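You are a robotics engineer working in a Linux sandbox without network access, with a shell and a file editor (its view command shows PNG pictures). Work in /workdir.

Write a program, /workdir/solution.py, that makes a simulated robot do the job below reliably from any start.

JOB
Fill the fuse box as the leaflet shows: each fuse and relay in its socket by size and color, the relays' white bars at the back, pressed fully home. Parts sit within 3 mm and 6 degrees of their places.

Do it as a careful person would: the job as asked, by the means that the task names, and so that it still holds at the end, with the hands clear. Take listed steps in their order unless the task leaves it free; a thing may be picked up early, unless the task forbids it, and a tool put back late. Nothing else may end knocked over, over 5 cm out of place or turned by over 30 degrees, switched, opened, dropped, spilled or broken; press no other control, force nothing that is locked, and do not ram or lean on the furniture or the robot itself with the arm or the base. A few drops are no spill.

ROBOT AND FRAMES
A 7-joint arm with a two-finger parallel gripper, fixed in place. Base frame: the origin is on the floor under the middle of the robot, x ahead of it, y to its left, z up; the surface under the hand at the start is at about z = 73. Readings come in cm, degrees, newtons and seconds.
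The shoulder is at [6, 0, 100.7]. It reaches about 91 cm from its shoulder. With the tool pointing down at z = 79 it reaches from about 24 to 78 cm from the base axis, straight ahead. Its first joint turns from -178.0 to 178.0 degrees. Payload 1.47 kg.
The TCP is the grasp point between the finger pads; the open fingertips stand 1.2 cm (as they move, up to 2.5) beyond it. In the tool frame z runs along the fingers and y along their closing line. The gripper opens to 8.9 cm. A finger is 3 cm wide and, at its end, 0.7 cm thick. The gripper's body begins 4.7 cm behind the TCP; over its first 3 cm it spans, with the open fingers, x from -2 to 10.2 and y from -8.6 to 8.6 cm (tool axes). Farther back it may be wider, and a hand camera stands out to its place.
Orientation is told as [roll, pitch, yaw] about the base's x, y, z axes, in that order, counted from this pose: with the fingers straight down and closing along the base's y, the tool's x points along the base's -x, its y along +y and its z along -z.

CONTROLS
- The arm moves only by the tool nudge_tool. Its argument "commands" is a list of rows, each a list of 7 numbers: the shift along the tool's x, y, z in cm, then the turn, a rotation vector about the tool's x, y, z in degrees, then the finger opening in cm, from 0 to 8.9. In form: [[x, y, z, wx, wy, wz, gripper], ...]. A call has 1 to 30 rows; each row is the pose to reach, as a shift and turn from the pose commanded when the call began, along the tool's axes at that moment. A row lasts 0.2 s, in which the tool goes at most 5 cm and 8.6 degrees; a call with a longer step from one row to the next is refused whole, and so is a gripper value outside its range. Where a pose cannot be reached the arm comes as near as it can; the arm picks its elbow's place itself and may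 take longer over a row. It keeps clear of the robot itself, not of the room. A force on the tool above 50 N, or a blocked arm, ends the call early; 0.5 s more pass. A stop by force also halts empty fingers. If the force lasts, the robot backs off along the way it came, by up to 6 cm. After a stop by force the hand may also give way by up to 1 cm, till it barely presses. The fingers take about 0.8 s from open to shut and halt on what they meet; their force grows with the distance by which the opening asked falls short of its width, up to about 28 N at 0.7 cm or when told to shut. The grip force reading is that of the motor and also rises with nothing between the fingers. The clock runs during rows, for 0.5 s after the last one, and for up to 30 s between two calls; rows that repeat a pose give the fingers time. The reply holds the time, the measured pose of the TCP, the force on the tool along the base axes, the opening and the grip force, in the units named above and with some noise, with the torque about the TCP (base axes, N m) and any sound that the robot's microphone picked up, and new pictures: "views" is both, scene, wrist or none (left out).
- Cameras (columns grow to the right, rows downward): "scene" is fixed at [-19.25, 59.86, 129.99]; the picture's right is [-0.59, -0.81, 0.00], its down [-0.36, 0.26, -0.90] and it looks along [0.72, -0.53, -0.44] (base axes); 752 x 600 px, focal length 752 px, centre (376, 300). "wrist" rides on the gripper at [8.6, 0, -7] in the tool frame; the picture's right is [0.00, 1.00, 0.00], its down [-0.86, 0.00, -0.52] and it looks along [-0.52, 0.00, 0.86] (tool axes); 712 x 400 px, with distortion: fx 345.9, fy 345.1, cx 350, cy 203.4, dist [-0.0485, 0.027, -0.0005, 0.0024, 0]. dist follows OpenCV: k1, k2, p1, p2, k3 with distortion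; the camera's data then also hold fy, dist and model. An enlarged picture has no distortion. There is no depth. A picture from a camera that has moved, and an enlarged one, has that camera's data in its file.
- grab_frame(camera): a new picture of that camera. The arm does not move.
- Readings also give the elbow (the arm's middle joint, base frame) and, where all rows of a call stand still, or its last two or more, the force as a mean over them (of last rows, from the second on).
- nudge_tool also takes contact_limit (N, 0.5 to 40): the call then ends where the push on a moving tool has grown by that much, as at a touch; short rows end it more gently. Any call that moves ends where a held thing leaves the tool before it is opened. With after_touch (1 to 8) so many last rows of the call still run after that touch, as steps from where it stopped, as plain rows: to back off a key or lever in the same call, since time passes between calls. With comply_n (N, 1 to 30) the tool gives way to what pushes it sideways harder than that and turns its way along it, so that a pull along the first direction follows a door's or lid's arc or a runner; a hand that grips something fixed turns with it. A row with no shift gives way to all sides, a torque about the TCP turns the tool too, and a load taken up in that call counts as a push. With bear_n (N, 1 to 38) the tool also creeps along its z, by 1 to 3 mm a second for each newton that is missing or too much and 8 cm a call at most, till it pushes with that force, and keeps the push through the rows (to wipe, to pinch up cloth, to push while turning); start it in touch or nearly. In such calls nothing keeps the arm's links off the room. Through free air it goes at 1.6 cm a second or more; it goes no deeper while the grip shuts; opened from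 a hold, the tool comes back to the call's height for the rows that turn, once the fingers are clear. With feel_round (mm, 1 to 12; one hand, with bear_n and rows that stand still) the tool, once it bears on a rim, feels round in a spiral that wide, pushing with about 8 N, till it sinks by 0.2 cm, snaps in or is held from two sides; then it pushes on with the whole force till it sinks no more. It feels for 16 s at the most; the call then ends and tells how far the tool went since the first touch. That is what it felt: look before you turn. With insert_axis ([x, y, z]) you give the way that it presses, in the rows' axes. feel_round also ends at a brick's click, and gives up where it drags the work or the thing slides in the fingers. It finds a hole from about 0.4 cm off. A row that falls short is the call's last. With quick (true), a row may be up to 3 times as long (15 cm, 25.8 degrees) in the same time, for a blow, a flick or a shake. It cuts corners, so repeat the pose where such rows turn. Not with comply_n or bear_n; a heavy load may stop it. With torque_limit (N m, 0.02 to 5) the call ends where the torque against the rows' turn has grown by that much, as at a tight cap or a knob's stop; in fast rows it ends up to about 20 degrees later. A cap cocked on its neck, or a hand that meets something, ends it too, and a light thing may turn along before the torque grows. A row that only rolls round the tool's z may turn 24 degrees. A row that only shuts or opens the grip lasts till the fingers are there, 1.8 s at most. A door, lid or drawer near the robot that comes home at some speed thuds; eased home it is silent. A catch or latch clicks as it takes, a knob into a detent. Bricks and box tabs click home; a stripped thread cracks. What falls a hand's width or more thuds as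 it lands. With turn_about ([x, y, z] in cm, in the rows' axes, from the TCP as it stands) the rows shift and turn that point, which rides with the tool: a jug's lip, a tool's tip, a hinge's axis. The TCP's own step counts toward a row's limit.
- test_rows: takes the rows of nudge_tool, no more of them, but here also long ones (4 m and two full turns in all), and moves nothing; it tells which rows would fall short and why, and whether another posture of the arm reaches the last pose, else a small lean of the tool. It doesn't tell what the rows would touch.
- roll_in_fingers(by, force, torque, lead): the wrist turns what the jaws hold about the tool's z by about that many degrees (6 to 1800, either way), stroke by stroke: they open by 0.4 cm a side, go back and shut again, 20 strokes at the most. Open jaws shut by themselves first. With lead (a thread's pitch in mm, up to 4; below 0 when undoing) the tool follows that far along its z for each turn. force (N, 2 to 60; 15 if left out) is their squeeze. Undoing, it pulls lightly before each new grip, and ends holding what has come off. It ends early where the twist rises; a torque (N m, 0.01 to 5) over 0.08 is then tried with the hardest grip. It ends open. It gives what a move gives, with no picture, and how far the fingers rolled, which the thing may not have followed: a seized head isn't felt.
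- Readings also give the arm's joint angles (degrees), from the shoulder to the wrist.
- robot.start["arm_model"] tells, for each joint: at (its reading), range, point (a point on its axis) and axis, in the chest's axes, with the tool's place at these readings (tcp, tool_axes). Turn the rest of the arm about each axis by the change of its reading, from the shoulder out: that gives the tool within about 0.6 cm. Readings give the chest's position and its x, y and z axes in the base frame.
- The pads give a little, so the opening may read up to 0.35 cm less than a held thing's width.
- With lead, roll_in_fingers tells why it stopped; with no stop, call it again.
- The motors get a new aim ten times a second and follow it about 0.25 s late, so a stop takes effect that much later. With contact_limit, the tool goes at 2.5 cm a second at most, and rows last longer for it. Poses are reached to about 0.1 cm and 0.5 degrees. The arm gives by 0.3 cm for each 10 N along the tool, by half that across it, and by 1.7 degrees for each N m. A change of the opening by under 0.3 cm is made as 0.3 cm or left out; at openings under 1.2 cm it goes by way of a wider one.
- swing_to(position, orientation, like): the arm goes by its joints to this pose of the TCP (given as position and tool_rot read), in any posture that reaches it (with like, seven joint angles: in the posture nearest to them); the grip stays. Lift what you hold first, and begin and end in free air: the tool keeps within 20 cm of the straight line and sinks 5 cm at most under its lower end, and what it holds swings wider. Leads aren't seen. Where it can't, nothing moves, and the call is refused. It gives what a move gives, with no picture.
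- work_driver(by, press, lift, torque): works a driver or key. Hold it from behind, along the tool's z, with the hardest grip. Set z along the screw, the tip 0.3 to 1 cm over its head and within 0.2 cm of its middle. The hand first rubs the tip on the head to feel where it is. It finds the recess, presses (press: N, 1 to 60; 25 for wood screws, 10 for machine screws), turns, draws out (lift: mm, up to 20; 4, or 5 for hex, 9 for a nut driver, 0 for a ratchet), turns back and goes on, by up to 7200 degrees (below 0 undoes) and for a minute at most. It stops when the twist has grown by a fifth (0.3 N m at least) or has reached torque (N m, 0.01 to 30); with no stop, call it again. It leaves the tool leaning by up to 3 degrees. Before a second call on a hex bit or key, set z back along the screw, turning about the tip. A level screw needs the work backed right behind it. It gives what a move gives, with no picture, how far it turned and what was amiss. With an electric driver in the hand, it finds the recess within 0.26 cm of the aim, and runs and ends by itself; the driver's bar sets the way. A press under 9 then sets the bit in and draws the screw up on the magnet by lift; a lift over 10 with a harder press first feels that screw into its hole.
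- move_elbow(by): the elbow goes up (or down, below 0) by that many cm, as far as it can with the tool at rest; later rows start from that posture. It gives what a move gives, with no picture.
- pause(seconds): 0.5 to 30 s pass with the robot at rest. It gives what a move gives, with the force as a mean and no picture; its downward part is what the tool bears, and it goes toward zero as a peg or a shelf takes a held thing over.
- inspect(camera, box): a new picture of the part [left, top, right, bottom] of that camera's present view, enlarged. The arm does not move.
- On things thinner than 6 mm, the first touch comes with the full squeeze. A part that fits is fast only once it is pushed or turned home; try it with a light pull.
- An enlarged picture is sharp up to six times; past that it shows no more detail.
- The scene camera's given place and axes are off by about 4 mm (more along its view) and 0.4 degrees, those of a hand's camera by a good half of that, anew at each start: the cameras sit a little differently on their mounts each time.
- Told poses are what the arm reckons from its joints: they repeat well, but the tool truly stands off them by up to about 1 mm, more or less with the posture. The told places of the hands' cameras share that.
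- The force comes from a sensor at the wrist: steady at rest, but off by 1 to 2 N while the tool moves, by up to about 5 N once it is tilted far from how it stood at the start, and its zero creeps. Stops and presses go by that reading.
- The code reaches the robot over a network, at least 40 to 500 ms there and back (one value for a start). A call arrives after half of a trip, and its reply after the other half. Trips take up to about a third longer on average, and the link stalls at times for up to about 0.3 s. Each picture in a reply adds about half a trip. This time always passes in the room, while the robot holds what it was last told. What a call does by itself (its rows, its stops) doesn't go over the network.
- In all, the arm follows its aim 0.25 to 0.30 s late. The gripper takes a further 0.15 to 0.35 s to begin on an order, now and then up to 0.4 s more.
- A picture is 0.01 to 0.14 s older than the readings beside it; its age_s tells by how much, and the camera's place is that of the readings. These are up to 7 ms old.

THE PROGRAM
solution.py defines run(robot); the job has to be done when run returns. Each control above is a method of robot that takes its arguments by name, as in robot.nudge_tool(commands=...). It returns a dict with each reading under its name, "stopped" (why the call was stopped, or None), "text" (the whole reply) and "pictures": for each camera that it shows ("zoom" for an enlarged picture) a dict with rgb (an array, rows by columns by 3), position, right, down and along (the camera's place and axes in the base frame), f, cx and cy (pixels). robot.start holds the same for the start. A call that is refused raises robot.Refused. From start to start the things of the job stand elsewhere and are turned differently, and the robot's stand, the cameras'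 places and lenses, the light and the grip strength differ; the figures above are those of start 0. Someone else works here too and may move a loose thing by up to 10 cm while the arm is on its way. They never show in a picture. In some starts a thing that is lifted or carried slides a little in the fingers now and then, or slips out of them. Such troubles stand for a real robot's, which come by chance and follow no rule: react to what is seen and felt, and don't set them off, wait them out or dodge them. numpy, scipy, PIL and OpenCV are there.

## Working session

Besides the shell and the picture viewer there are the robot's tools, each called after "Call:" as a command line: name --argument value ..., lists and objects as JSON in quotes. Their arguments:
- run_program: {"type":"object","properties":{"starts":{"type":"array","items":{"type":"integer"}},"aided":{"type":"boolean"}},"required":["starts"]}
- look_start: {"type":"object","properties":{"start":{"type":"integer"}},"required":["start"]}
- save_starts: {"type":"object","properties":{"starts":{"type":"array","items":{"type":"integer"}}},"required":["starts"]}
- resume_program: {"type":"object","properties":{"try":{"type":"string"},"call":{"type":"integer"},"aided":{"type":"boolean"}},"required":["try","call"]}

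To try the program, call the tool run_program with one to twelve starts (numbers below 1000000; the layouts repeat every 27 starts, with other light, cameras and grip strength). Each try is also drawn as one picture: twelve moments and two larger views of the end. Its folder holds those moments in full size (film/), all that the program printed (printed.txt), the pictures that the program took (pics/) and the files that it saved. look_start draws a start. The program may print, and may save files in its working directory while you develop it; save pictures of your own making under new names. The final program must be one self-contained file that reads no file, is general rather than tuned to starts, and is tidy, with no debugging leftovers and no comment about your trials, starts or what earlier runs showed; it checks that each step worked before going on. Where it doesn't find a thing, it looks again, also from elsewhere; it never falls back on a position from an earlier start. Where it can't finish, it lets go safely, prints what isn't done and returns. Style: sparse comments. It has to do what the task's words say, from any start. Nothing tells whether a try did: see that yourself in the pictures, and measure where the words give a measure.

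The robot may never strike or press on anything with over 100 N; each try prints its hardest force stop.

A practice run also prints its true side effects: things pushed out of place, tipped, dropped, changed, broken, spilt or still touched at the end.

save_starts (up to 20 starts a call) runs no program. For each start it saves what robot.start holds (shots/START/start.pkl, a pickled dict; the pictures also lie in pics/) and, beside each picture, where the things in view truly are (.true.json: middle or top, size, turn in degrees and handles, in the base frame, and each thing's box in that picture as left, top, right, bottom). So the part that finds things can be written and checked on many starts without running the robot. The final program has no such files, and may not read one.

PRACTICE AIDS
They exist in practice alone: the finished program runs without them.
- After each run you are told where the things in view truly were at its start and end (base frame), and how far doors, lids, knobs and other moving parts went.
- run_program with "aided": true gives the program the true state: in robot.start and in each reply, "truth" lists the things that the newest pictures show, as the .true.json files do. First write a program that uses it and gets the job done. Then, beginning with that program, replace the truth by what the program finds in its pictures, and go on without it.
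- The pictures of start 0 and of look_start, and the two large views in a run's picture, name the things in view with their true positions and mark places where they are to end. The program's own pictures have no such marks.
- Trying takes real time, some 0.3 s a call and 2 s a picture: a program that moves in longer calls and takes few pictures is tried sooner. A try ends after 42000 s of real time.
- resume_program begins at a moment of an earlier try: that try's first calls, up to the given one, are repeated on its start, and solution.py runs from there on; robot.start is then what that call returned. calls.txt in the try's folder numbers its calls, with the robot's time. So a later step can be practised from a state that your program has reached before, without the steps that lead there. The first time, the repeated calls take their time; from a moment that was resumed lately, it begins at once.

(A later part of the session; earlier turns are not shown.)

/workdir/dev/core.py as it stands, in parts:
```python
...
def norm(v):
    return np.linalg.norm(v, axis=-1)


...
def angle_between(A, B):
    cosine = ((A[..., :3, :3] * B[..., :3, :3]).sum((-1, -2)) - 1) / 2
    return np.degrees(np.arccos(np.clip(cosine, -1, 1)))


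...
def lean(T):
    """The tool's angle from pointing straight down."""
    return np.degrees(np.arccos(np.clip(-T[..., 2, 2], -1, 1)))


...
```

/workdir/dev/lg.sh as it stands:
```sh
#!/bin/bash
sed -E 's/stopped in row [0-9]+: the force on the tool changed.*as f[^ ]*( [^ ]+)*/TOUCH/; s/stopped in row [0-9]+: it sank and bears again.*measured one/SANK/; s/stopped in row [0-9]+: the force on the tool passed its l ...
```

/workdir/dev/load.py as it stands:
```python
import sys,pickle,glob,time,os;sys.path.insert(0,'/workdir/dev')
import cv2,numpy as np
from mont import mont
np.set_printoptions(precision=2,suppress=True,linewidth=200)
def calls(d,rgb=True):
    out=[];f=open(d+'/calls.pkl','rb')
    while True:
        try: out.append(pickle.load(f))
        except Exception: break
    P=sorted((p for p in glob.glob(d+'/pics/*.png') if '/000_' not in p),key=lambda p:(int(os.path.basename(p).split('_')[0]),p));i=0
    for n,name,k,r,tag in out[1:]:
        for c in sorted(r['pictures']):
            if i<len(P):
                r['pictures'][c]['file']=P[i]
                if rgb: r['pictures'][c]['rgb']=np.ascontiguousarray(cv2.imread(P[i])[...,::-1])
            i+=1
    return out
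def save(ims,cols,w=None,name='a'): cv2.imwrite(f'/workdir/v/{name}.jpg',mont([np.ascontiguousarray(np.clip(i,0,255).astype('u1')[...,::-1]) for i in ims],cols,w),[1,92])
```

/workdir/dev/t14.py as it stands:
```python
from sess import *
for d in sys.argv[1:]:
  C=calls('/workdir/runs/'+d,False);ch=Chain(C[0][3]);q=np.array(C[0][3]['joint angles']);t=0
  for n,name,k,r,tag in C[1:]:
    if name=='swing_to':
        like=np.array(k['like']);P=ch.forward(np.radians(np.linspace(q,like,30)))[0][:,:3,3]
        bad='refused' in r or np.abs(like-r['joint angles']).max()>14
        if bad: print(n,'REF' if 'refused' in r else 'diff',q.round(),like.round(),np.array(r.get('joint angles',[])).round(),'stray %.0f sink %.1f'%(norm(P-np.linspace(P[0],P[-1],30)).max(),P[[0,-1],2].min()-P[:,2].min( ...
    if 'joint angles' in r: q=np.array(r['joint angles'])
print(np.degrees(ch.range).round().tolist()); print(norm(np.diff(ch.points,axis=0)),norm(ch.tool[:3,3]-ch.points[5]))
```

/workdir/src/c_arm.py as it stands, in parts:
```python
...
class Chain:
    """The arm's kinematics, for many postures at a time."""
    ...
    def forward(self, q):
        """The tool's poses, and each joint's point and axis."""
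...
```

```bash
cd /workdir/dev && python t14.py 013_start0 013_start2 | cut -c1-200 | sed -E 's/ +/ /g; s/\. / /g' | awk 'NR%2==0' | head -60
```

```text
395 REF [-35 51 0 93 -80 -31 48.] [ -8 1 0 134 -42 67 -47.] [] stray 9 sink 0.0 [ 41 -18 89.]
399 REF [ -36 40 2 81 -118 -33 93.] [-28 32 -0 95 -98 -10 58.] [] stray 1 sink 0.0 [ 73 -22 93.]
612 REF [ -9 25 -3 124 -53 82 151.] [ 19 27 0 92 -25 71 -61.] [] stray 5 sink 0.0 [61 10 91.]
665 diff [ 58 -11 3 136 -27 47 79.] [ 25 -0 0 127 15 49 106.] [ 39 0 -14 127 14 49 106.] stray 1 sink 0.0 [47 23 92.]
1030 REF [ 5 12 1 146 -80 -59 25.] [-20 24 -0 77 24 88 67.] [] stray 27 sink 1.5 [ 62 -10 103.]
1252 REF [ 63 27 -0 120 -50 85 153.] [ 20 25 0 105 -27 61 -55.] [] stray 3 sink 1.2 [58 11 84.]
1255 REF [ 63 22 0 120 -49 88 149.] [ 21 22 0 103 -25 66 -57.] [] stray 3 sink 1.1 [58 11 88.]
1435 REF [ 74 21 -1 120 -48 85 147.] [ 19 25 0 106 -32 63 -53.] [] stray 3 sink 0.2 [58 7 85.]
1483 diff [ 56 -13 -1 135 154 -47 -109.] [ 68 -1 0 117 -26 57 81.] [ 53 -1 14 118 -25 56 80.] stray 23 sink 0.0 [31 44 99.]
1627 REF [ 73 48 -4 84 -26 108 155.] [ 17 23 0 108 -28 59 -57.] [] stray 4 sink 1.1 [58 7 85.]
1630 REF [ 71 44 -1 84 -29 112 155.] [ 17 20 0 106 -26 64 -59.] [] stray 4 sink 1.0 [58 7 89.]
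1816 REF [ -75 22 -1 122 46 78 -149.] [-14 20 -0 108 37 66 56.] [] stray 5 sink 0.0 [58 -1 88.]
1857 REF [ 25 -13 2 154 -116 12 -52.] [ -6 4 0 155 -11 -24 5.] [] stray 8 sink 2.1 [55 -2 88.]
2035 diff [ 46 -2 15 119 -25 54 74.] [ 61 1 -0 123 -27 48 78.] [ 46 1 15 123 -28 48 78.] stray 0 sink 0.0 [36 41 95.]
2664 diff [-21 14 -2 118 15 54 26.] [ 52 2 0 139 0 39 96.] [ 37 2 14 139 -0 39 96.] stray 8 sink 0.0 [32 32 83.]
2692 REF [ 20 16 3 126 53 79 -145.] [-24 18 -0 109 29 69 51.] [] stray 6 sink 0.3 [ 54 -11 89.]
415 REF [ -82 26 0 113 46 92 -148.] [ -8 25 -0 102 29 60 65.] [] stray 6 sink 1.6 [61 0 87.]
463 diff [ 57 -18 0 139 154 -48 -107.] [ 69 -2 -0 125 -28 52 86.] [ 52 -2 17 125 -27 51 85.] stray 23 sink 0.0 [29 42 95.]
564 REF [-54 -5 -4 143 -65 37 -70.] [ 5 17 -0 149 6 -36 -2.] [] stray 11 sink 1.7 [59 3 86.]
567 REF [-52 -10 -4 141 -58 41 -78.] [ 6 9 -0 149 8 -29 -4.] [] stray 11 sink 1.4 [59 3 90.]
952 diff [ 6 2 11 140 5 22 111.] [ 28 2 -0 142 -66 26 31.] [ 13 2 16 142 -67 27 31.] stray 1 sink 0.0 [48 19 85.]
1033 REF [ -83 25 1 115 48 91 -148.] [-14 27 -0 99 27 64 61.] [] stray 6 sink 1.6 [61 -5 87.]
1216 REF [ 2 25 2 126 52 70 -151.] [ 26 28 -0 109 2 78 2.] [] stray 3 sink 0.6 [41 18 80.]
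1614 REF [-17 72 -5 19 -22 102 115.] [-26 30 -0 95 51 92 47.] [] stray 4 sink 2.6 [58 -4 93.]
1677 diff [ 42 1 -15 148 1 30 93.] [ 27 1 0 148 -0 30 94.] [ 42 1 -15 148 1 30 94.] stray 0 sink 0.0 [39 17 80.]
2266 REF [ -78 23 0 120 45 79 -149.] [-24 30 -0 99 33 70 48.] [] stray 4 sink 0.1 [ 58 -11 85.]
2475 diff [ 22 5 8 133 2 44 82.] [ 48 1 0 140 0 39 96.] [ 32 1 17 140 -1 39 96.] stray 0 sink 0.0 [33 31 83.]
2503 REF [ 19 16 0 127 54 80 -145.] [-25 18 -0 109 29 69 50.] [] stray 5 sink 0.3 [ 54 -11 89.]
[ 0 29.31 5.26 35.11 0 12.33] 25.82731112601544
```

```bash
cd /workdir/dev && cat > t16.py <<'E'
from sess import *
from scipy.spatial.transform import Slerp
rows=[]
for d in sys.argv[1:]:
  C=calls('/workdir/runs/'+d,False);ch=Chain(C[0][3]);q=np.array(C[0][3]['joint angles']);t=0;last=C[0][3]
  for n,name,k,r,tag in C[1:]:
    if name=='swing_to':
        like=np.array(k['like']);T=ch.forward(np.radians(np.linspace(q,like,30)))[0];P=T[:,:3,3]
        sl=Slerp([0,1],Rotation.from_matrix(T[[0,-1],:3,:3]))(np.linspace(0,1,30)).as_matrix()
        dev=angle_between(T,sl).max();held=last['finger_force']>5 and last['finger_gap']>.5
        L=lean(T)
        rows.append((n,'refused' in r,held,np.abs(like-q).max(),dev,angle_between(T[0],T[-1]),norm(P[:,None]-np.linspace(P[0],P[-1],60)).min(1).max(),P[[0,-1],2].min()-P[:,2].min(),q[5]*like[5]<0,L.max()-max(L[0],L[-1]),r.get('clock',last['clock'])-last['clock'],*q,*like))
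    if 'joint angles' in r: q=np.array(r['joint angles']);last=r
R=np.array(rows,float);np.set_printoptions(precision=0,threshold=99999)
print('n ref held dq dev ang stray sink flip lean dt')
m=(R[:,1]>0)&(R[:,3]<175)|(R[:,1]==0)&((R[:,3]>150)|(R[:,8]>0))
for r in R[m][np.lexsort((R[m][:,3],R[m][:,1]))]: print(' '.join('%d'%round(v) for v in r[:11]),'|',' '.join('%d'%round(v) for v in r[11:18]),'|',' '.join('%d'%round(v) for v in r[18:]))
print(len(R),R[:,1].sum(),R[:,10].sum())
E
python t16.py 013_start0 013_start2
```

```text
n ref held dq dev ang stray sink flip lean dt
361 0 1 20 0 31 0 0 1 0 1 | -12 7 -2 141 -58 15 -7 | -17 12 0 137 -53 -1 13
1860 0 1 21 1 47 0 0 1 0 1 | 18 -15 0 157 -73 2 -56 | 10 -9 0 156 -52 -7 -35
2306 0 0 21 2 16 0 0 1 0 1 | -30 40 0 101 22 10 -40 | -27 38 0 111 3 -11 -28
1579 0 0 21 1 16 0 0 1 0 1 | -31 40 0 101 21 10 -38 | -27 37 0 111 3 -11 -28
764 0 0 21 1 18 1 0 1 0 1 | -21 18 1 128 -51 14 40 | -27 24 0 124 -43 -7 19
709 0 0 25 1 39 0 0 1 0 2 | 20 46 -1 76 -32 20 39 | 16 42 0 90 -56 -6 26
2226 0 0 26 0 35 1 0 1 0 1 | -15 49 3 81 -70 -13 48 | 5 49 0 76 -49 12 74
749 0 0 30 2 26 0 0 1 0 1 | -56 41 -1 91 -19 17 -3 | -60 37 0 108 -43 -13 0
99 0 0 30 2 33 1 0 1 0 1 | 2 25 -1 101 -37 17 7 | -3 20 0 116 -65 -13 8
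2025 0 0 31 3 14 1 0 1 0 1 | 0 -18 -4 134 95 7 -93 | 27 -15 -7 130 126 -22 -109
656 0 0 31 3 14 1 0 1 0 1 | -34 -16 4 131 -121 -24 96 | -5 -20 0 134 -90 7 83
609 0 0 31 3 14 1 0 1 0 1 | -34 -16 4 131 -121 -24 96 | -5 -20 0 134 -90 7 82
1677 0 0 31 3 14 1 0 1 0 2 | -7 -24 -2 139 95 8 -98 | 22 -26 -4 139 125 -23 -110
67 0 0 32 3 14 1 0 1 0 1 | -28 -21 6 136 -123 -24 104 | 3 -23 2 138 -94 8 94
2501 0 0 32 3 14 1 0 1 0 2 | -33 -15 4 130 -122 -24 99 | -6 -18 1 133 -90 7 83
1301 0 0 32 3 14 1 0 1 0 1 | -29 -15 7 130 -126 -23 107 | -2 -19 4 134 -95 6 91
1382 0 0 32 3 14 1 0 1 0 1 | -27 -15 5 130 -126 -23 107 | -1 -19 3 135 -95 6 91
1076 0 0 32 3 14 1 0 1 0 1 | -5 -27 0 141 93 9 -93 | 25 -27 -1 140 125 -23 -104
67 0 0 32 3 14 1 0 1 0 2 | -29 -21 6 136 -122 -24 104 | 3 -23 2 138 -94 8 93
2060 0 0 32 3 14 1 0 1 0 1 | -7 -25 -2 139 93 9 -97 | 21 -26 -4 139 125 -23 -111
1035 0 1 33 2 49 2 0 1 0 2 | 2 7 -2 127 -63 -25 51 | -7 14 0 115 -33 7 53
1337 0 0 33 2 24 2 0 1 0 1 | 6 28 0 93 -50 31 32 | -14 17 0 108 -71 -1 56
2240 0 0 33 3 14 1 0 1 0 2 | 3 -24 0 138 90 8 -85 | 30 -23 0 137 123 -24 -98
441 0 0 33 3 14 1 0 1 0 1 | 4 -24 0 138 90 8 -84 | 30 -22 0 136 123 -24 -98
873 0 0 33 3 14 1 0 1 0 1 | 6 -16 -2 131 91 7 -85 | 30 -14 -4 129 123 -23 -102
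1782 0 0 33 3 14 1 0 1 0 1 | 4 -21 0 135 90 7 -83 | 29 -18 0 133 123 -23 -99
1478 0 0 33 3 14 1 0 1 0 2 | 4 -21 0 135 90 7 -83 | 29 -18 0 133 123 -23 -99
839 0 0 33 3 14 1 0 1 0 1 | 6 -17 -2 131 90 7 -84 | 29 -15 -4 129 124 -23 -102
458 0 0 33 3 15 1 0 1 0 1 | 4 -24 0 138 90 8 -84 | 30 -22 0 136 123 -24 -98
1111 0 0 34 4 14 1 0 1 0 1 | 0 -25 0 138 90 8 -88 | 28 -26 -1 139 123 -24 -101
2598 0 0 34 3 14 1 0 1 0 1 | 5 -18 -1 132 90 7 -83 | 29 -15 -2 130 124 -23 -101
571 0 0 35 3 16 1 0 1 0 2 | 39 25 0 122 24 -17 27 | 21 30 0 111 -11 3 56
1637 0 0 37 0 24 2 0 1 0 2 | -6 14 -2 113 -75 3 98 | -34 5 0 123 -91 -34 80
1489 0 0 39 4 30 2 0 1 0 1 | 31 63 1 51 32 15 -6 | 33 60 0 59 71 -14 -26
1145 0 0 46 8 58 5 0 1 0 5 | 14 1 -2 146 -71 -16 -9 | -8 -5 0 140 -32 29 -32
1084 0 0 46 3 0 4 0 1 3 2 | -14 2 1 134 77 9 -86 | 33 11 0 122 112 -23 -88
1070 0 0 46 3 35 2 0 1 0 2 | 1 36 0 79 -46 22 -12 | -16 21 0 101 -68 -6 34
1570 0 0 47 6 46 4 0 1 0 2 | -22 48 2 78 -40 30 -34 | -7 41 1 103 -65 -17 -6
1375 0 0 48 5 29 3 0 1 2 2 | -54 -5 0 120 -68 2 25 | -55 -8 5 123 -111 -25 73
1049 0 0 48 2 0 4 0 1 2 2 | -16 2 2 134 78 9 -87 | 33 11 0 123 111 -23 -88
1294 0 0 49 6 29 3 0 1 2 2 | -53 -5 -1 120 -66 2 24 | -56 -8 6 123 -111 -25 73
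2032 0 0 50 6 29 3 0 1 2 2 | 54 -10 -6 125 112 -25 -75 | 57 -7 -5 123 66 1 -25
1684 0 0 51 6 30 3 0 1 2 2 | 54 -25 -4 138 111 -26 -73 | 58 -21 -2 136 66 1 -22
2067 0 0 51 6 31 3 0 1 2 2 | 54 -25 -4 138 112 -27 -73 | 58 -22 -2 136 66 1 -22
837 0 0 52 10 23 3 3 1 0 3 | -1 -4 -12 131 104 17 -102 | 34 8 0 130 77 -35 -63
573 0 0 52 10 22 4 3 1 0 2 | -35 8 2 130 -77 -34 63 | 13 -4 0 132 -104 17 102
405 0 0 52 10 22 4 4 1 0 2 | -34 8 1 130 -76 -34 62 | 13 -4 0 132 -103 18 102
1442 0 0 52 10 23 4 3 1 0 2 | -33 8 0 130 -77 -34 64 | 13 -4 0 132 -103 18 102
2465 0 0 52 10 23 4 4 1 0 2 | -33 8 -1 130 -77 -35 63 | 13 -4 0 132 -103 18 102
803 0 0 52 10 23 4 4 1 0 2 | -33 8 -1 130 -76 -35 62 | 13 -4 0 132 -104 17 102
2562 0 0 52 10 23 4 3 1 0 2 | -33 8 0 130 -77 -35 63 | 13 -4 0 132 -103 18 102
9 0 0 52 10 22 4 4 1 0 3 | -33 8 -2 131 -77 -35 62 | 13 -4 0 132 -105 17 103
1342 0 0 53 10 23 4 4 1 0 2 | -33 8 0 130 -77 -35 63 | 13 -4 0 132 -104 17 102
620 0 0 53 10 23 4 3 1 0 2 | -30 8 -4 130 -76 -35 63 | 13 -4 0 132 -103 18 102
1746 0 0 53 10 23 4 4 1 0 2 | -32 8 -2 130 -76 -35 62 | 13 -4 0 132 -104 17 102
2024 0 0 53 10 23 4 4 1 0 2 | -31 8 -2 130 -77 -35 63 | 13 -4 0 132 -104 17 102
9 0 0 53 10 22 4 4 1 0 2 | -30 8 -4 131 -76 -35 62 | 13 -4 0 132 -104 18 102
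1075 0 0 53 10 22 4 3 1 0 3 | -30 8 -3 130 -77 -35 63 | 13 -4 0 132 -103 18 102
1989 0 0 53 10 23 4 3 1 0 2 | -30 8 -4 130 -76 -35 63 | 13 -4 0 132 -103 18 102
2204 0 0 53 10 23 4 3 1 0 2 | -30 8 -4 130 -77 -35 64 | 13 -4 0 132 -103 18 102
1261 0 0 53 10 23 4 4 1 0 2 | -32 8 -2 130 -76 -35 62 | 13 -4 0 132 -103 18 102
1641 0 0 53 10 23 4 4 1 0 3 | -32 8 -2 130 -76 -35 62 | 13 -4 0 132 -103 18 102
422 0 0 57 10 22 4 4 1 0 2 | -23 -4 10 131 104 18 -102 | 34 8 0 130 77 -35 -63
2090 0 0 57 8 113 7 0 1 0 6 | -34 -6 -6 144 36 21 29 | -25 42 0 119 -15 -36 -18
1768 0 0 57 8 113 7 0 1 0 6 | -35 -6 -6 144 36 21 29 | -24 41 0 119 -14 -36 -18
1040 0 0 58 10 23 4 4 1 0 3 | -24 -4 11 131 104 18 -101 | 34 8 0 130 77 -35 -63
954 0 0 58 4 90 5 0 1 0 2 | -25 35 0 121 -16 -32 -16 | 14 8 0 140 -12 4 -74
547 0 0 59 10 90 11 0 1 0 4 | -67 -6 -7 151 38 18 31 | -8 38 0 123 17 -35 24
675 0 0 60 5 109 6 0 1 0 2 | -6 32 -2 124 19 -30 22 | -8 -5 0 141 -32 29 -31
2118 0 0 65 9 85 7 0 1 0 3 | 53 27 1 138 30 -36 33 | -7 -5 0 140 -32 29 -31
523 0 0 66 4 39 5 0 1 0 4 | -4 35 -1 124 66 -40 13 | -48 -10 0 145 37 26 22
840 0 0 68 1 19 9 0 1 0 5 | 32 8 2 130 77 -35 -63 | -36 28 0 99 56 28 -81
1536 0 0 68 7 66 9 0 1 0 4 | 31 30 -2 137 -30 -40 -28 | -15 -6 0 140 -28 28 -42
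1835 0 0 69 9 80 6 1 1 0 2 | 17 45 2 112 9 -32 18 | 24 47 0 76 -39 37 -4
714 0 0 70 11 80 6 1 1 0 3 | -23 38 0 92 46 31 -3 | -18 40 0 123 -6 -38 -21
425 0 0 70 3 19 8 0 1 0 5 | 31 8 3 130 76 -35 -63 | -40 21 0 109 61 30 -88
775 0 0 70 12 141 7 0 1 0 5 | 31 28 -2 141 -30 -42 -28 | 15 -3 0 147 40 20 29
1829 0 0 71 11 80 6 1 1 0 3 | 27 51 -1 70 -37 40 -4 | 23 46 0 108 15 -31 16
2176 0 0 71 4 103 10 1 1 0 2 | 20 0 1 136 49 36 -17 | -20 26 0 132 51 -35 14
1497 0 0 71 11 80 6 1 1 0 2 | 22 46 0 109 14 -31 17 | 26 50 0 71 -38 39 -4
491 0 0 71 7 100 2 0 1 0 4 | 22 10 4 137 78 -4 2 | -6 6 0 128 15 67 -55
711 0 0 71 4 53 3 2 1 0 5 | -4 35 -1 124 66 -39 13 | -23 38 0 92 46 32 -3
658 0 0 71 11 80 6 1 1 0 2 | 22 46 1 109 14 -32 16 | 27 50 0 72 -38 39 -4
1771 0 0 72 13 80 7 1 1 0 2 | -24 42 -1 119 -14 -36 -18 | -27 42 0 86 44 36 -3
2093 0 0 72 13 80 7 1 1 0 2 | -24 42 0 119 -14 -36 -18 | -28 42 0 85 43 36 -3
991 0 0 73 7 49 4 3 1 0 2 | 3 45 0 83 57 37 -32 | 27 42 0 111 42 -36 -21
1815 0 0 74 10 80 5 1 1 0 2 | 20 36 1 119 11 -31 18 | 28 46 0 72 -36 43 -5
138 0 0 74 12 80 6 2 1 0 2 | -28 32 0 95 43 36 -3 | -19 28 0 134 -7 -38 -21
550 0 0 75 5 109 6 1 1 0 3 | -7 38 0 123 18 -35 24 | -8 41 0 83 -24 39 -42
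1720 0 0 75 7 92 3 0 1 0 4 | 54 28 2 136 32 -35 31 | 21 -4 0 141 17 40 98
1409 0 0 75 7 90 3 0 1 0 4 | 54 27 0 137 29 -35 34 | 17 -3 0 146 6 21 109
1181 0 0 75 14 72 3 0 1 0 6 | -4 35 -1 124 66 -40 14 | -41 -7 0 145 18 35 87
380 0 0 76 8 47 4 0 1 0 2 | -12 14 -2 137 -27 -20 16 | -7 32 0 92 0 56 -8
1880 0 0 76 1 44 3 2 1 0 2 | -2 3 -1 155 -2 -23 0 | -2 14 0 113 0 53 -2
1043 0 0 76 3 19 9 0 1 0 5 | 33 8 1 131 76 -35 -62 | -43 23 0 105 59 33 -89
1472 0 0 77 6 52 5 1 1 0 2 | -5 43 0 107 -61 -38 25 | 25 42 0 80 -37 39 -6
2462 0 0 77 20 59 7 0 1 0 2 | 0 12 -3 125 1 43 -3 | -33 8 0 130 -76 -35 63
553 0 0 78 4 60 6 0 1 0 2 | -33 51 -2 97 -40 -28 2 | -21 62 0 47 -12 51 30
128 0 0 79 7 52 4 4 1 0 2 | 14 37 2 122 -26 -38 4 | 35 43 0 82 -43 41 8
2656 0 0 80 2 92 5 1 1 0 3 | -25 35 0 121 -16 -32 -16 | -22 18 0 119 15 48 25
1139 0 0 80 19 67 3 0 1 0 5 | -10 19 1 137 -76 -28 -24 | 22 -11 0 147 -18 52 -103
770 0 0 80 17 80 8 1 1 0 3 | -33 36 0 119 -30 -32 -9 | -36 47 0 70 37 48 -1
1383 0 0 81 3 53 6 1 1 0 3 | 13 43 1 107 -68 -32 -1 | 45 44 0 79 -42 48 15
1331 0 0 81 19 67 3 0 1 0 5 | -8 20 -1 136 -76 -29 -23 | 22 -11 0 147 -18 52 -103
547 0 0 82 21 80 11 0 1 0 2 | -38 61 1 53 35 52 1 | -39 51 -1 97 -47 -29 5
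784 0 0 82 21 80 11 0 1 0 3 | -37 60 0 54 35 52 0 | -39 51 -1 98 -47 -29 5
207 0 0 82 21 80 11 0 1 0 3 | -40 51 0 98 -46 -29 4 | -37 60 0 53 36 52 0
6 0 0 84 10 37 7 0 1 0 3 | 22 -29 0 139 -34 48 36 | -34 8 0 131 -77 -35 63
2221 0 0 84 21 49 10 0 1 0 3 | -2 45 -1 75 -23 44 -38 | -32 54 0 85 -92 -40 25
24 0 0 85 4 90 7 1 1 0 2 | -15 22 2 105 25 61 -117 | 19 5 0 154 55 -23 -43
24 0 0 85 5 90 7 1 1 0 3 | -16 22 2 105 25 62 -118 | 18 4 0 154 53 -23 -41
188 0 0 85 7 103 8 0 1 0 3 | -2 30 -2 123 74 -37 3 | -46 27 0 105 0 47 -48
728 0 0 85 22 49 11 0 1 1 4 | 3 47 0 72 24 45 39 | 32 56 0 80 95 -40 -29
2210 0 0 86 23 49 11 0 1 1 4 | 3 48 0 72 23 45 39 | 33 57 0 78 96 -40 -30
387 0 0 89 24 52 8 0 1 0 7 | -7 32 0 92 0 57 -8 | -35 52 0 92 -81 -32 50
872 0 0 89 19 79 10 0 1 0 5 | 11 1 2 145 -72 -16 -8 | 22 20 0 99 2 73 -18
490 0 0 90 15 58 4 0 1 0 5 | 13 1 0 146 -71 -16 -9 | 33 -13 0 144 -14 41 -99
103 0 0 90 20 79 10 0 1 0 7 | 12 1 0 145 -73 -16 -7 | 22 20 0 99 2 73 -18
1200 0 0 91 8 53 9 0 1 0 3 | 17 37 -1 108 -73 -30 8 | 50 52 0 59 -37 60 10
714 0 0 91 17 109 14 0 1 0 4 | 12 43 2 107 -68 -32 -1 | 7 -3 0 136 2 59 6
1717 0 0 93 8 120 9 1 1 0 3 | 50 40 1 80 -20 58 -36 | 55 28 0 136 31 -35 33
800 0 0 93 29 49 16 0 1 0 3 | -15 65 0 46 4 59 -21 | -34 8 0 130 -77 -35 63
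670 0 0 93 16 77 7 4 1 0 3 | 0 55 -1 59 -34 63 13 | -8 32 0 124 20 -31 21
108 0 0 94 16 146 13 0 1 0 3 | -6 20 -2 137 -75 -30 -24 | 7 25 0 102 19 52 38
1135 0 0 95 20 70 14 0 1 1 3 | 23 34 1 86 -16 67 -12 | -9 14 0 131 -95 -28 -2
1327 0 0 95 20 70 15 0 1 1 3 | 24 35 0 85 -16 67 -12 | -9 15 0 131 -96 -28 -2
1376 0 0 95 10 48 6 3 1 0 3 | -5 56 -3 58 -32 59 7 | -25 42 0 119 -15 -36 -18
950 0 0 96 3 118 7 1 1 0 3 | -26 55 2 55 13 59 67 | -24 41 0 119 -14 -36 -18
2652 0 0 96 10 48 6 3 1 0 4 | -5 56 -3 58 -33 59 8 | -24 41 0 119 -14 -36 -18
759 0 0 96 22 70 15 0 1 2 3 | -8 16 1 128 -98 -28 2 | 24 37 0 81 -15 69 -12
2555 0 0 96 10 48 6 3 1 0 3 | -5 56 -2 58 -33 60 7 | -24 41 0 119 -14 -36 -18
2311 0 0 96 10 48 6 3 1 0 3 | -24 41 0 119 -15 -36 -17 | -6 56 0 58 -35 60 8
1192 0 0 96 3 118 7 1 1 0 3 | -26 56 2 54 13 60 67 | -24 41 0 119 -14 -36 -18
1584 0 0 97 11 48 6 3 1 0 3 | -23 42 -1 119 -14 -37 -18 | -6 56 0 58 -35 60 8
2021 0 0 97 19 46 13 1 1 0 3 | 64 1 5 151 -60 59 104 | -34 8 0 130 -77 -35 63
1399 0 0 98 14 49 4 0 1 0 3 | 28 23 0 138 -36 -34 -23 | 32 68 0 41 6 63 -36
718 0 0 98 13 48 6 3 1 0 3 | -18 33 0 125 -7 -33 -20 | -3 52 0 58 -34 65 9
2201 0 0 99 19 46 13 1 1 0 3 | 65 5 5 145 -58 61 103 | -33 8 0 130 -76 -35 63
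1743 0 0 99 15 145 4 0 1 0 3 | 16 -14 0 152 22 40 137 | -34 8 0 130 -77 -35 63
131 0 0 99 29 80 14 1 1 0 3 | 51 41 -1 79 -40 54 16 | 57 33 0 123 60 -40 -1
971 0 0 99 29 80 14 1 1 0 3 | 50 41 0 79 -40 54 16 | 56 33 0 123 59 -40 -1
1986 0 0 99 16 145 5 0 1 0 3 | 21 -13 0 151 23 39 141 | -33 8 0 130 -76 -35 63
2180 0 0 100 16 104 12 2 1 0 3 | -20 32 -1 132 43 -39 24 | -28 42 0 76 -23 61 -16
684 0 0 100 3 48 6 2 1 0 4 | 27 47 1 62 21 70 19 | 47 19 0 141 23 -30 33
469 0 0 100 3 48 6 2 1 0 3 | 27 47 0 61 21 70 19 | 47 19 0 141 23 -30 33
901 0 0 101 6 70 10 2 1 0 3 | 5 39 -2 85 -37 56 23 | -39 42 0 111 -81 -44 3
200 0 0 101 5 48 7 2 1 0 3 | -8 64 -1 37 -31 69 -1 | -33 36 0 120 -29 -32 -10
225 0 0 102 11 66 11 1 1 0 4 | -3 34 1 121 -79 -41 -5 | 38 36 0 84 -28 61 2
978 0 0 103 13 59 10 1 1 0 3 | 69 41 1 119 71 -46 0 | 33 38 0 83 24 56 19
488 0 0 103 10 158 5 0 1 0 3 | 19 16 2 118 -22 36 -60 | 24 10 1 137 81 -4 0
138 0 0 103 13 60 10 2 1 0 4 | 69 41 1 119 71 -46 0 | 33 38 0 83 24 56 19
708 0 0 104 7 66 10 2 1 0 3 | -42 43 0 76 27 63 -4 | -5 35 0 124 65 -40 13
142 0 0 104 14 48 6 3 1 0 3 | -19 28 0 134 -7 -38 -21 | -1 51 0 59 -34 66 10
566 0 0 104 16 118 14 0 1 0 4 | 41 56 -1 53 -16 65 -52 | 52 44 0 113 53 -39 1
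788 0 0 104 13 110 13 0 1 0 3 | -42 46 2 98 -56 -26 12 | 26 43 0 78 -1 59 116
731 0 0 104 26 67 15 0 1 0 6 | 32 56 1 80 95 -41 -29 | -32 15 0 114 -5 64 9
184 0 0 104 7 66 10 2 1 0 3 | -42 43 0 76 27 64 -4 | -5 35 0 124 66 -40 13
1178 0 0 104 7 66 10 2 1 0 3 | -42 43 0 76 27 64 -5 | -5 35 0 124 66 -40 13
1142 0 0 105 17 70 14 0 1 0 3 | 37 48 0 53 -12 88 -4 | 13 1 0 146 -71 -16 -9
995 0 0 105 7 111 8 1 1 0 9 | 26 48 1 110 38 -39 -17 | -12 49 0 65 0 66 -111
520 0 0 106 24 104 16 1 1 0 3 | -18 44 -1 73 -22 65 -9 | -5 35 0 124 66 -40 13
2214 0 0 107 27 49 16 0 1 6 3 | 32 53 2 77 102 -42 -38 | -19 54 0 52 24 66 23
121 0 0 108 6 100 14 0 1 0 3 | 38 52 0 58 -28 85 42 | 1 19 0 130 -79 -23 -11
1463 0 0 108 6 60 9 4 1 0 3 | -18 44 -1 73 -22 65 -9 | -49 27 0 137 -44 -43 -10
692 0 0 108 19 73 16 0 1 0 4 | 47 16 1 132 91 -33 4 | 8 39 0 71 21 75 0
476 0 0 109 17 83 12 3 1 0 4 | 39 28 1 143 29 -48 18 | 38 36 0 84 -28 61 2
6 0 0 110 33 26 14 0 1 1 4 | -21 -29 -1 139 33 48 -36 | -34 8 0 131 -77 -35 63
908 0 0 111 22 83 14 2 1 0 3 | -49 27 0 137 -44 -43 -10 | -42 41 0 73 26 68 -2
869 0 0 114 22 109 8 1 1 0 3 | 11 14 0 115 43 46 -16 | 12 1 0 146 -72 -17 -8
99 0 0 115 22 109 8 1 1 0 4 | 11 14 0 116 43 46 -16 | 12 1 0 146 -72 -17 -8
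487 0 0 115 22 109 8 1 1 0 3 | 11 14 0 115 43 46 -16 | 12 2 0 145 -72 -17 -8
219 0 0 116 28 117 15 0 1 1 4 | -29 42 0 78 28 57 6 | -39 35 0 111 -87 -28 0
652 0 0 116 6 66 11 3 1 0 3 | 53 46 0 61 -24 78 9 | 17 17 0 145 -50 -38 -19
1533 0 0 116 7 66 8 4 1 0 3 | 55 53 0 58 -24 76 12 | 30 30 0 137 -30 -40 -29
2115 0 0 116 7 70 8 4 1 0 3 | 30 56 -1 52 24 81 -16 | 54 27 0 138 29 -36 34
1808 0 0 116 7 70 8 4 1 0 3 | 30 56 0 52 24 81 -16 | 54 27 0 138 29 -36 34
1214 0 0 117 7 66 8 4 1 0 3 | 55 53 0 57 -24 77 12 | 30 30 0 137 -30 -40 -29
1406 0 0 117 7 70 8 4 1 0 3 | 30 57 -1 50 24 81 -16 | 54 28 0 137 30 -35 34
1395 0 0 117 7 66 8 4 1 0 3 | 55 54 0 56 -24 77 12 | 30 30 0 137 -30 -40 -29
772 0 0 119 8 66 9 3 1 0 4 | 55 45 1 64 -24 77 13 | 29 28 0 141 -30 -42 -30
617 0 0 119 23 130 12 4 1 0 3 | -8 20 -3 124 -53 85 148 | -33 8 0 130 -76 -35 63
1439 0 0 120 23 50 16 3 1 0 3 | 74 21 -1 119 -48 85 147 | -33 8 0 130 -76 -35 63
1258 0 0 123 25 62 15 4 1 0 3 | 63 22 0 120 -49 88 149 | -33 8 0 130 -76 -35 63
1021 0 0 129 31 96 13 4 1 0 3 | -3 17 1 98 0 66 -3 | 8 25 0 148 -70 -63 8
1580 0 1 131 45 179 16 1 1 0 5 | 7 33 1 127 -90 -63 21 | -11 14 0 107 27 67 66
570 0 0 141 34 118 9 0 1 0 4 | -52 -10 -4 141 -58 41 -78 | -34 8 0 130 -77 -35 63
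846 0 0 151 6 0 4 0 0 0 4 | -7 11 1 125 68 4 -73 | 15 13 0 122 -68 11 79
2192 0 0 152 175 175 1 0 0 0 4 | -43 18 0 115 -18 38 -72 | -49 9 0 135 12 12 80
812 0 0 153 6 0 4 0 0 0 4 | -8 11 1 125 69 5 -74 | 15 13 0 122 -68 11 79
2315 0 0 153 16 89 15 1 0 0 4 | -6 52 -1 51 -32 69 2 | 83 30 -16 104 -19 102 155
2474 0 0 156 6 0 4 0 0 0 4 | -17 12 1 123 68 11 -80 | 6 9 0 128 -71 4 76
2571 0 0 156 7 0 4 0 0 0 4 | -8 10 2 127 71 4 -75 | 16 12 0 123 -69 11 80
629 0 0 159 7 0 4 0 0 0 4 | -17 10 0 125 70 11 -82 | 6 7 0 130 -74 4 78
582 0 0 160 7 0 4 0 0 0 4 | -18 10 1 125 70 12 -82 | 5 7 0 130 -74 4 78
1849 0 0 160 174 163 0 0 0 0 4 | -25 2 -4 129 21 41 54 | -14 -7 0 141 -6 30 -106
2381 0 0 161 24 180 3 0 0 0 4 | 5 6 1 122 0 53 6 | 23 58 6 65 18 106 -155
27 0 0 161 34 93 11 1 1 0 4 | 14 4 5 154 54 -23 -43 | 14 21 0 106 -26 61 118
40 0 0 162 6 0 4 0 0 0 5 | -13 8 2 128 72 8 -80 | 11 8 0 128 -73 8 81
40 0 0 162 6 0 4 0 0 0 4 | -12 8 1 128 72 8 -80 | 11 8 0 128 -73 8 81
27 0 0 162 35 93 11 1 1 0 4 | 14 5 5 153 56 -23 -44 | 14 22 0 105 -26 62 118
1755 0 0 163 7 0 5 0 0 0 4 | -7 6 1 131 74 4 -78 | 17 8 0 127 -72 12 84
1923 0 0 164 11 168 1 0 0 0 10 | 14 8 1 140 -15 4 -71 | 27 0 0 150 0 27 93
1451 0 0 164 7 0 5 0 0 0 4 | -7 6 2 131 76 4 -80 | 17 8 0 127 -72 12 84
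2033 0 0 168 8 0 5 0 0 0 4 | -18 6 1 129 73 12 -85 | 6 3 0 133 -78 4 82
1650 0 0 168 8 0 5 0 0 0 4 | -16 6 0 129 74 12 -86 | 7 3 0 133 -77 5 82
414 0 0 169 7 0 5 0 0 0 4 | -8 3 0 134 77 5 -83 | 16 4 0 132 -75 11 87
431 0 0 170 7 0 5 0 0 0 4 | -10 3 2 134 78 5 -84 | 16 4 0 132 -75 11 87
177 0 0 171 174 175 0 0 0 0 4 | -22 17 0 106 -18 53 -54 | -33 -2 0 138 -11 20 117
2213 0 0 173 7 0 5 0 0 0 5 | -13 2 4 135 79 6 -86 | 15 3 0 133 -76 10 87
1218 0 0 173 174 146 7 0 1 0 4 | 28 23 1 138 -36 -34 -23 | 35 71 0 42 13 45 150
1052 0 0 176 28 0 8 0 1 9 5 | 30 11 2 123 110 -23 -86 | 43 21 0 108 -60 32 90
1087 0 0 178 28 0 9 0 1 9 4 | 31 11 2 123 111 -23 -88 | 43 21 0 108 -60 32 90
1992 0 0 180 24 19 5 0 0 0 6 | 12 -4 1 132 -102 18 101 | -37 32 0 93 54 30 -79
1264 0 0 180 25 19 6 0 0 0 6 | 11 -4 2 131 -103 17 101 | -40 35 0 88 52 33 -79
1345 0 0 181 25 19 6 0 0 0 6 | 10 -4 3 131 -103 17 102 | -40 35 0 88 52 34 -79
2107 0 1 182 174 180 0 0 0 0 4 | 27 4 4 145 0 31 -87 | 32 4 0 145 -1 31 95
2468 0 0 182 27 19 6 0 0 0 6 | 13 -4 0 132 -103 18 101 | -42 34 0 89 52 35 -81
1235 0 0 183 174 156 0 0 0 0 8 | 17 -16 2 150 17 44 96 | 27 -2 0 148 0 34 -87
806 0 0 184 23 19 5 0 0 0 6 | 12 -4 1 132 -104 17 102 | -36 28 0 99 56 28 -81
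623 0 0 184 27 19 6 0 0 0 6 | 11 -4 2 132 -103 18 102 | -43 33 0 91 53 35 -82
2565 0 0 184 23 19 4 0 0 0 6 | 12 -4 1 132 -104 18 102 | -36 26 0 102 58 28 -82
576 0 0 185 27 19 6 0 0 0 6 | 10 -4 3 132 -104 17 102 | -43 33 0 91 53 35 -83
1554 0 0 186 10 149 1 0 0 0 4 | -7 48 2 70 24 49 31 | -7 38 2 96 62 29 -155
1445 0 0 187 24 19 4 0 0 0 6 | 13 -4 0 132 -103 18 101 | -37 22 0 107 60 28 -86
2027 0 0 187 28 19 6 0 0 0 6 | 11 -4 2 132 -103 17 101 | -44 29 0 96 56 35 -86
1644 0 0 187 27 19 6 0 0 0 6 | 10 -4 3 131 -103 18 102 | -44 29 0 96 55 35 -86
1749 0 0 188 24 19 5 0 0 0 6 | 11 -4 1 131 -103 17 102 | -37 22 0 107 60 28 -86
446 0 0 190 53 0 15 0 1 38 6 | 58 -18 -1 139 154 -49 -107 | 70 -4 0 121 -26 57 83
408 0 0 190 25 19 5 0 0 0 6 | 11 -4 2 132 -103 17 101 | -39 21 0 109 61 29 -88
111 0 0 190 174 128 0 0 0 0 5 | 33 -13 0 144 -14 41 -99 | 11 -6 0 134 15 50 91
1130 0 0 190 174 128 0 0 0 0 5 | 32 -13 0 144 -14 41 -99 | 11 -5 0 134 15 50 91
1078 0 0 190 27 19 5 0 0 0 6 | 12 -4 1 132 -103 18 101 | -43 23 0 105 59 33 -89
1787 0 0 190 52 0 16 0 1 38 5 | 54 -13 1 135 154 -47 -109 | 68 -1 0 118 -26 57 81
1483 0 0 190 52 0 16 0 1 38 5 | 56 -13 -1 135 154 -47 -109 | 68 -1 0 117 -26 57 81
2245 0 0 191 53 0 16 0 1 38 5 | 57 -20 0 141 154 -49 -107 | 70 -6 0 123 -26 58 83
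604 0 0 191 52 0 16 0 1 38 5 | -58 2 -9 115 26 57 -80 | -53 -11 0 132 -154 -47 111
879 0 0 191 174 128 0 0 0 0 5 | 30 -13 3 144 -13 41 -100 | 11 -5 0 134 15 50 91
946 0 0 191 174 128 0 0 0 0 5 | -33 -5 7 142 -16 39 -104 | -40 -7 0 145 18 35 87
2207 0 0 191 26 19 5 0 0 0 6 | 13 -4 0 131 -104 17 102 | -41 21 0 108 60 30 -89
651 0 0 191 52 0 16 0 1 38 5 | -58 2 -9 115 26 56 -80 | -53 -11 0 132 -155 -47 111
737 0 0 192 174 128 0 0 0 0 5 | -34 -6 -8 144 16 35 87 | -28 -4 0 141 -17 39 -105
2496 0 0 192 51 0 16 0 1 38 5 | -57 2 -8 114 26 56 -78 | -51 -10 0 131 -155 -46 114
2603 0 0 192 51 0 16 0 1 38 5 | 53 -11 -3 132 155 -46 -114 | 65 1 0 116 -25 56 78
463 0 0 193 50 0 17 0 1 36 5 | 57 -18 0 139 154 -48 -107 | 69 -2 0 125 -28 52 86
1081 0 0 193 53 0 16 0 1 39 5 | 55 -25 -1 145 155 -49 -110 | 70 -11 0 128 -26 57 83
1570 0 0 193 174 128 0 0 0 0 5 | -39 4 -2 133 17 37 87 | -29 6 0 130 -16 40 -107
878 0 0 193 51 0 17 0 1 38 5 | 52 -10 -4 131 155 -46 -116 | 64 0 0 117 -25 55 77
1509 0 0 194 174 128 0 0 0 0 5 | 37 4 -1 132 16 38 114 | 49 5 0 130 -18 40 -79
1116 0 0 194 53 0 16 0 1 39 5 | 55 -24 0 144 155 -49 -111 | 70 -11 0 128 -26 57 83
844 0 0 194 50 0 17 0 1 38 5 | 48 -10 -1 132 156 -45 -117 | 64 0 0 117 -25 55 77
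62 0 0 196 51 0 17 0 1 38 5 | -65 -6 1 123 26 55 -78 | -48 -17 0 138 -156 -46 118
62 0 0 196 50 0 17 0 1 38 5 | -66 -5 1 123 26 55 -78 | -47 -17 0 138 -156 -46 118
2269 0 1 196 18 147 4 0 0 0 5 | -78 18 0 120 45 83 -145 | -25 27 0 98 32 75 51
2388 0 1 208 177 120 4 0 0 0 6 | 22 58 7 66 18 106 -154 | -15 13 0 117 37 66 54
2348 0 0 217 175 100 1 0 0 0 5 | -50 4 10 131 -19 55 -110 | -60 -10 0 148 17 37 107
2258 0 0 218 176 178 1 0 0 0 7 | -61 -7 -1 144 19 41 66 | -78 28 0 119 46 75 -152
150 0 0 220 174 90 1 1 0 0 6 | -6 -16 0 152 21 48 117 | 22 -11 0 147 -18 52 -103
342 0 0 220 175 100 1 0 0 0 5 | -58 -12 -2 147 15 40 109 | -40 2 0 130 -18 58 -111
1022 0 0 220 36 180 2 0 0 0 7 | -61 -7 -1 144 19 40 66 | -82 36 0 114 48 85 -155
497 0 0 220 174 89 1 1 0 0 5 | 21 -11 1 147 -18 52 -104 | -6 -17 0 153 21 48 117
1240 0 0 221 175 93 1 0 0 0 5 | 40 4 9 130 -22 57 -119 | 25 -11 0 148 18 39 102
1232 0 0 221 175 92 1 0 0 0 5 | 31 -3 13 136 -21 58 -124 | 18 -16 0 150 16 44 97
720 0 0 221 174 90 1 0 0 0 5 | 18 -11 4 147 -17 52 -104 | -6 -17 0 153 21 48 117
1807 0 0 221 176 177 2 0 0 0 7 | -54 -8 -5 146 18 39 69 | -75 28 0 121 47 74 -152
1600 0 1 232 174 92 4 0 0 0 5 | 16 31 0 98 0 52 104 | 51 1 0 140 0 39 -129
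1696 0 0 237 174 70 1 1 0 0 6 | 35 -7 0 143 18 55 106 | 71 -7 0 144 -27 56 -131
2057 0 0 244 174 66 1 1 0 0 6 | 15 -9 0 139 24 64 132 | 60 -4 0 132 -17 67 -113
2256 0 0 245 174 66 1 1 0 0 6 | 16 -9 -2 139 23 64 132 | 60 -4 0 132 -17 66 -113
405 0 0 262 178 145 2 0 0 0 8 | -58 -10 -1 148 16 38 108 | -81 36 0 112 47 86 -154
603 0 0 268 178 150 3 0 0 0 8 | -36 -12 -1 150 -17 36 -113 | -9 31 -2 122 -54 79 155
1424 0 0 280 95 148 12 4 0 0 6 | 4 8 -1 140 59 70 -130 | 73 26 0 119 -48 82 150
1618 0 0 291 177 180 7 2 0 0 9 | 11 11 -2 145 67 64 -136 | 73 48 -4 84 -26 108 155
399 1 1 34 2 25 0 0 0 0 0 | -36 40 2 81 -118 -33 93 | -28 32 0 95 -98 -10 58
564 1 1 73 15 107 8 2 1 0 0 | -54 -5 -4 143 -65 37 -70 | 5 17 0 149 6 -36 -2
567 1 1 74 17 107 8 1 1 0 0 | -52 -10 -4 141 -58 41 -78 | 6 9 0 149 8 -29 -4
1614 1 1 76 16 99 4 3 0 0 0 | -17 72 -5 19 -22 102 115 | -26 30 0 95 51 92 47
566 1 1 77 16 107 8 0 1 0 0 | -52 -10 -4 141 -58 41 -78 | 5 17 0 149 6 -36 -2
395 1 0 98 23 103 3 0 1 0 0 | -35 51 0 93 -80 -31 48 | -8 1 0 134 -42 67 -47
1857 1 1 105 174 173 3 2 1 0 0 | 25 -13 2 154 -116 12 -52 | -6 4 0 155 -11 -24 5
1855 1 1 119 174 173 3 2 1 0 0 | 28 -5 1 153 -130 17 -36 | -6 4 0 155 -11 -24 5
397 1 1 124 33 103 4 0 1 0 0 | -34 42 -2 87 -104 -32 77 | -8 1 0 134 -42 67 -47
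1032 1 1 130 42 168 14 2 1 0 0 | 5 6 1 143 -85 -58 35 | -19 28 0 91 25 72 60
1030 1 1 147 45 168 15 1 1 0 0 | 5 12 1 146 -80 -59 25 | -20 24 0 77 24 88 67
1216 1 1 153 23 122 3 1 0 0 0 | 2 25 2 126 52 70 -151 | 26 28 0 109 2 78 2
1608 38.0 4203.200000000003
```

```bash
cd /workdir; for r in 0 2; do dev/lg.sh 013_start$r 130 | grep -E "SOCKET|pick|TROUBLE" | awk '/SOCKET cartridge fuse 4/{p=1} /SOCKET maxi fuse 1/{p=0} p' | head -14; done; for r in 0 2; do dev/lg.sh 013_start$r 130 | grep -v settle| grep -B4 slipped; done
```

```text
SOCKET cartridge fuse 4 pink call 1846 time (2500, 353)
 pick 1846 pink cartridge fuse [43.43 20.76 73.86] cost 7.9 width 1.3 open 2.5 lean 45 -> 45
SOCKET cartridge fuse 5 yellow call 1888 time (2567, 355)
 pick 1888 yellow cartridge fuse [39.48 4.92 73.64] cost 3.0 width 1.7 open 2.9 lean 1 -> 0
 pick 1912 yellow cartridge fuse [39.38 20.31 73.64] cost 2.5 width 1.7 open 2.9 lean 1 -> 0
 pick 1936 yellow cartridge fuse [39.36 20.23 73.62] cost 2.5 width 1.7 open 2.9 lean 0 -> 0
 pick 1960 yellow cartridge fuse [39.36 20.37 73.62] cost 2.6 width 1.7 open 2.9 lean 1 -> 0
TROUBLE 1984 the part could not be turned the right way
 pick 2098 yellow cartridge fuse [39.34 20.38 73.62] cost 2.6 width 1.7 open 2.9 lean 1 -> 0
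 pick 2123 yellow cartridge fuse [39.37 20.24 73.63] cost 2.6 width 1.7 open 2.9 lean 1 -> 0
 pick 2148 yellow cartridge fuse [39.41 20.35 73.61] cost 2.6 width 1.7 open 2.9 lean 1 -> 0
 pick 2175 yellow cartridge fuse [39.38 20.3 73.63] cost 2.6 width 1.7 open 2.9 lean 1 -> 0
TROUBLE 2199 the part could not be turned the right way
SOCKET cartridge fuse 6 green call 2199 time (2979, 410)
SOCKET cartridge fuse 4 pink call 1604 time (2505, 335)
 pick 1604 pink cartridge fuse [ 63.84 -32.76 73.73] cost 8.5 width 1.7 open 2.9 lean 30 -> 60
SOCKET cartridge fuse 5 yellow call 1644 time (2571, 337)
 pick 1644 yellow cartridge fuse [52.76 13.57 74.23] cost 3.8 width 1.7 open 2.9 lean 0 -> 0
 pick 1669 yellow cartridge fuse [39.39 17.28 73.74] cost 2.6 width 1.7 open 2.9 lean 0 -> 0
 pick 1693 yellow cartridge fuse [39.42 17.31 73.76] cost 2.6 width 1.7 open 2.9 lean 0 -> 0
 pick 1717 yellow cartridge fuse [39.37 17.34 73.74] cost 2.6 width 1.7 open 2.9 lean 0 -> 0
TROUBLE 1741 the part could not be turned the right way
 pick 1922 yellow cartridge fuse [39.45 17.3 73.76] cost 2.8 width 1.7 open 2.9 lean 2 -> 0
 pick 1946 yellow cartridge fuse [39.37 17.32 73.74] cost 2.6 width 1.7 open 2.9 lean 0 -> 0
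 pick 1970 yellow cartridge fuse [39.37 17.22 73.75] cost 2.6 width 1.7 open 2.9 lean 0 -> 0
 pick 1994 yellow cartridge fuse [39.43 17.32 73.76] cost 2.6 width 1.7 open 2.9 lean 0 -> 0
TROUBLE 2019 the part could not be turned the right way
SOCKET cartridge fuse 6 green call 2019 time (3163, 411)
 pick 817 blue small relay [ 79.73 -37.44 73.76] cost 5.2 width 2.3 open 3.5 lean 30 -> 30
 hover [-0.01 -0.05 0.01] 0.8 0.85 14.5
 gap 2.31 [-0.3 -0.3 0.2]
 held [0.04 0.09 0.06] [0.7 0.09 1.53] 0.9 12.2
TROUBLE 831 the part slipped out of the fingers
 pick 1324 red cartridge fuse [44.32 38.26 73.75] cost 7.7 width 1.7 open 2.9 lean 36 -> 55
 hover [ 0.01 0.06 -0.02] 1.1 0.92 8.4
 gap 1.7 [0.8 0.3 0.9]
 posture differs [ -21. 29. -0. 102. 50. 81. -135.] [ 47. 53. -2. 65. -7. 92. -16.]
TROUBLE 1332 the part slipped out of the fingers
```

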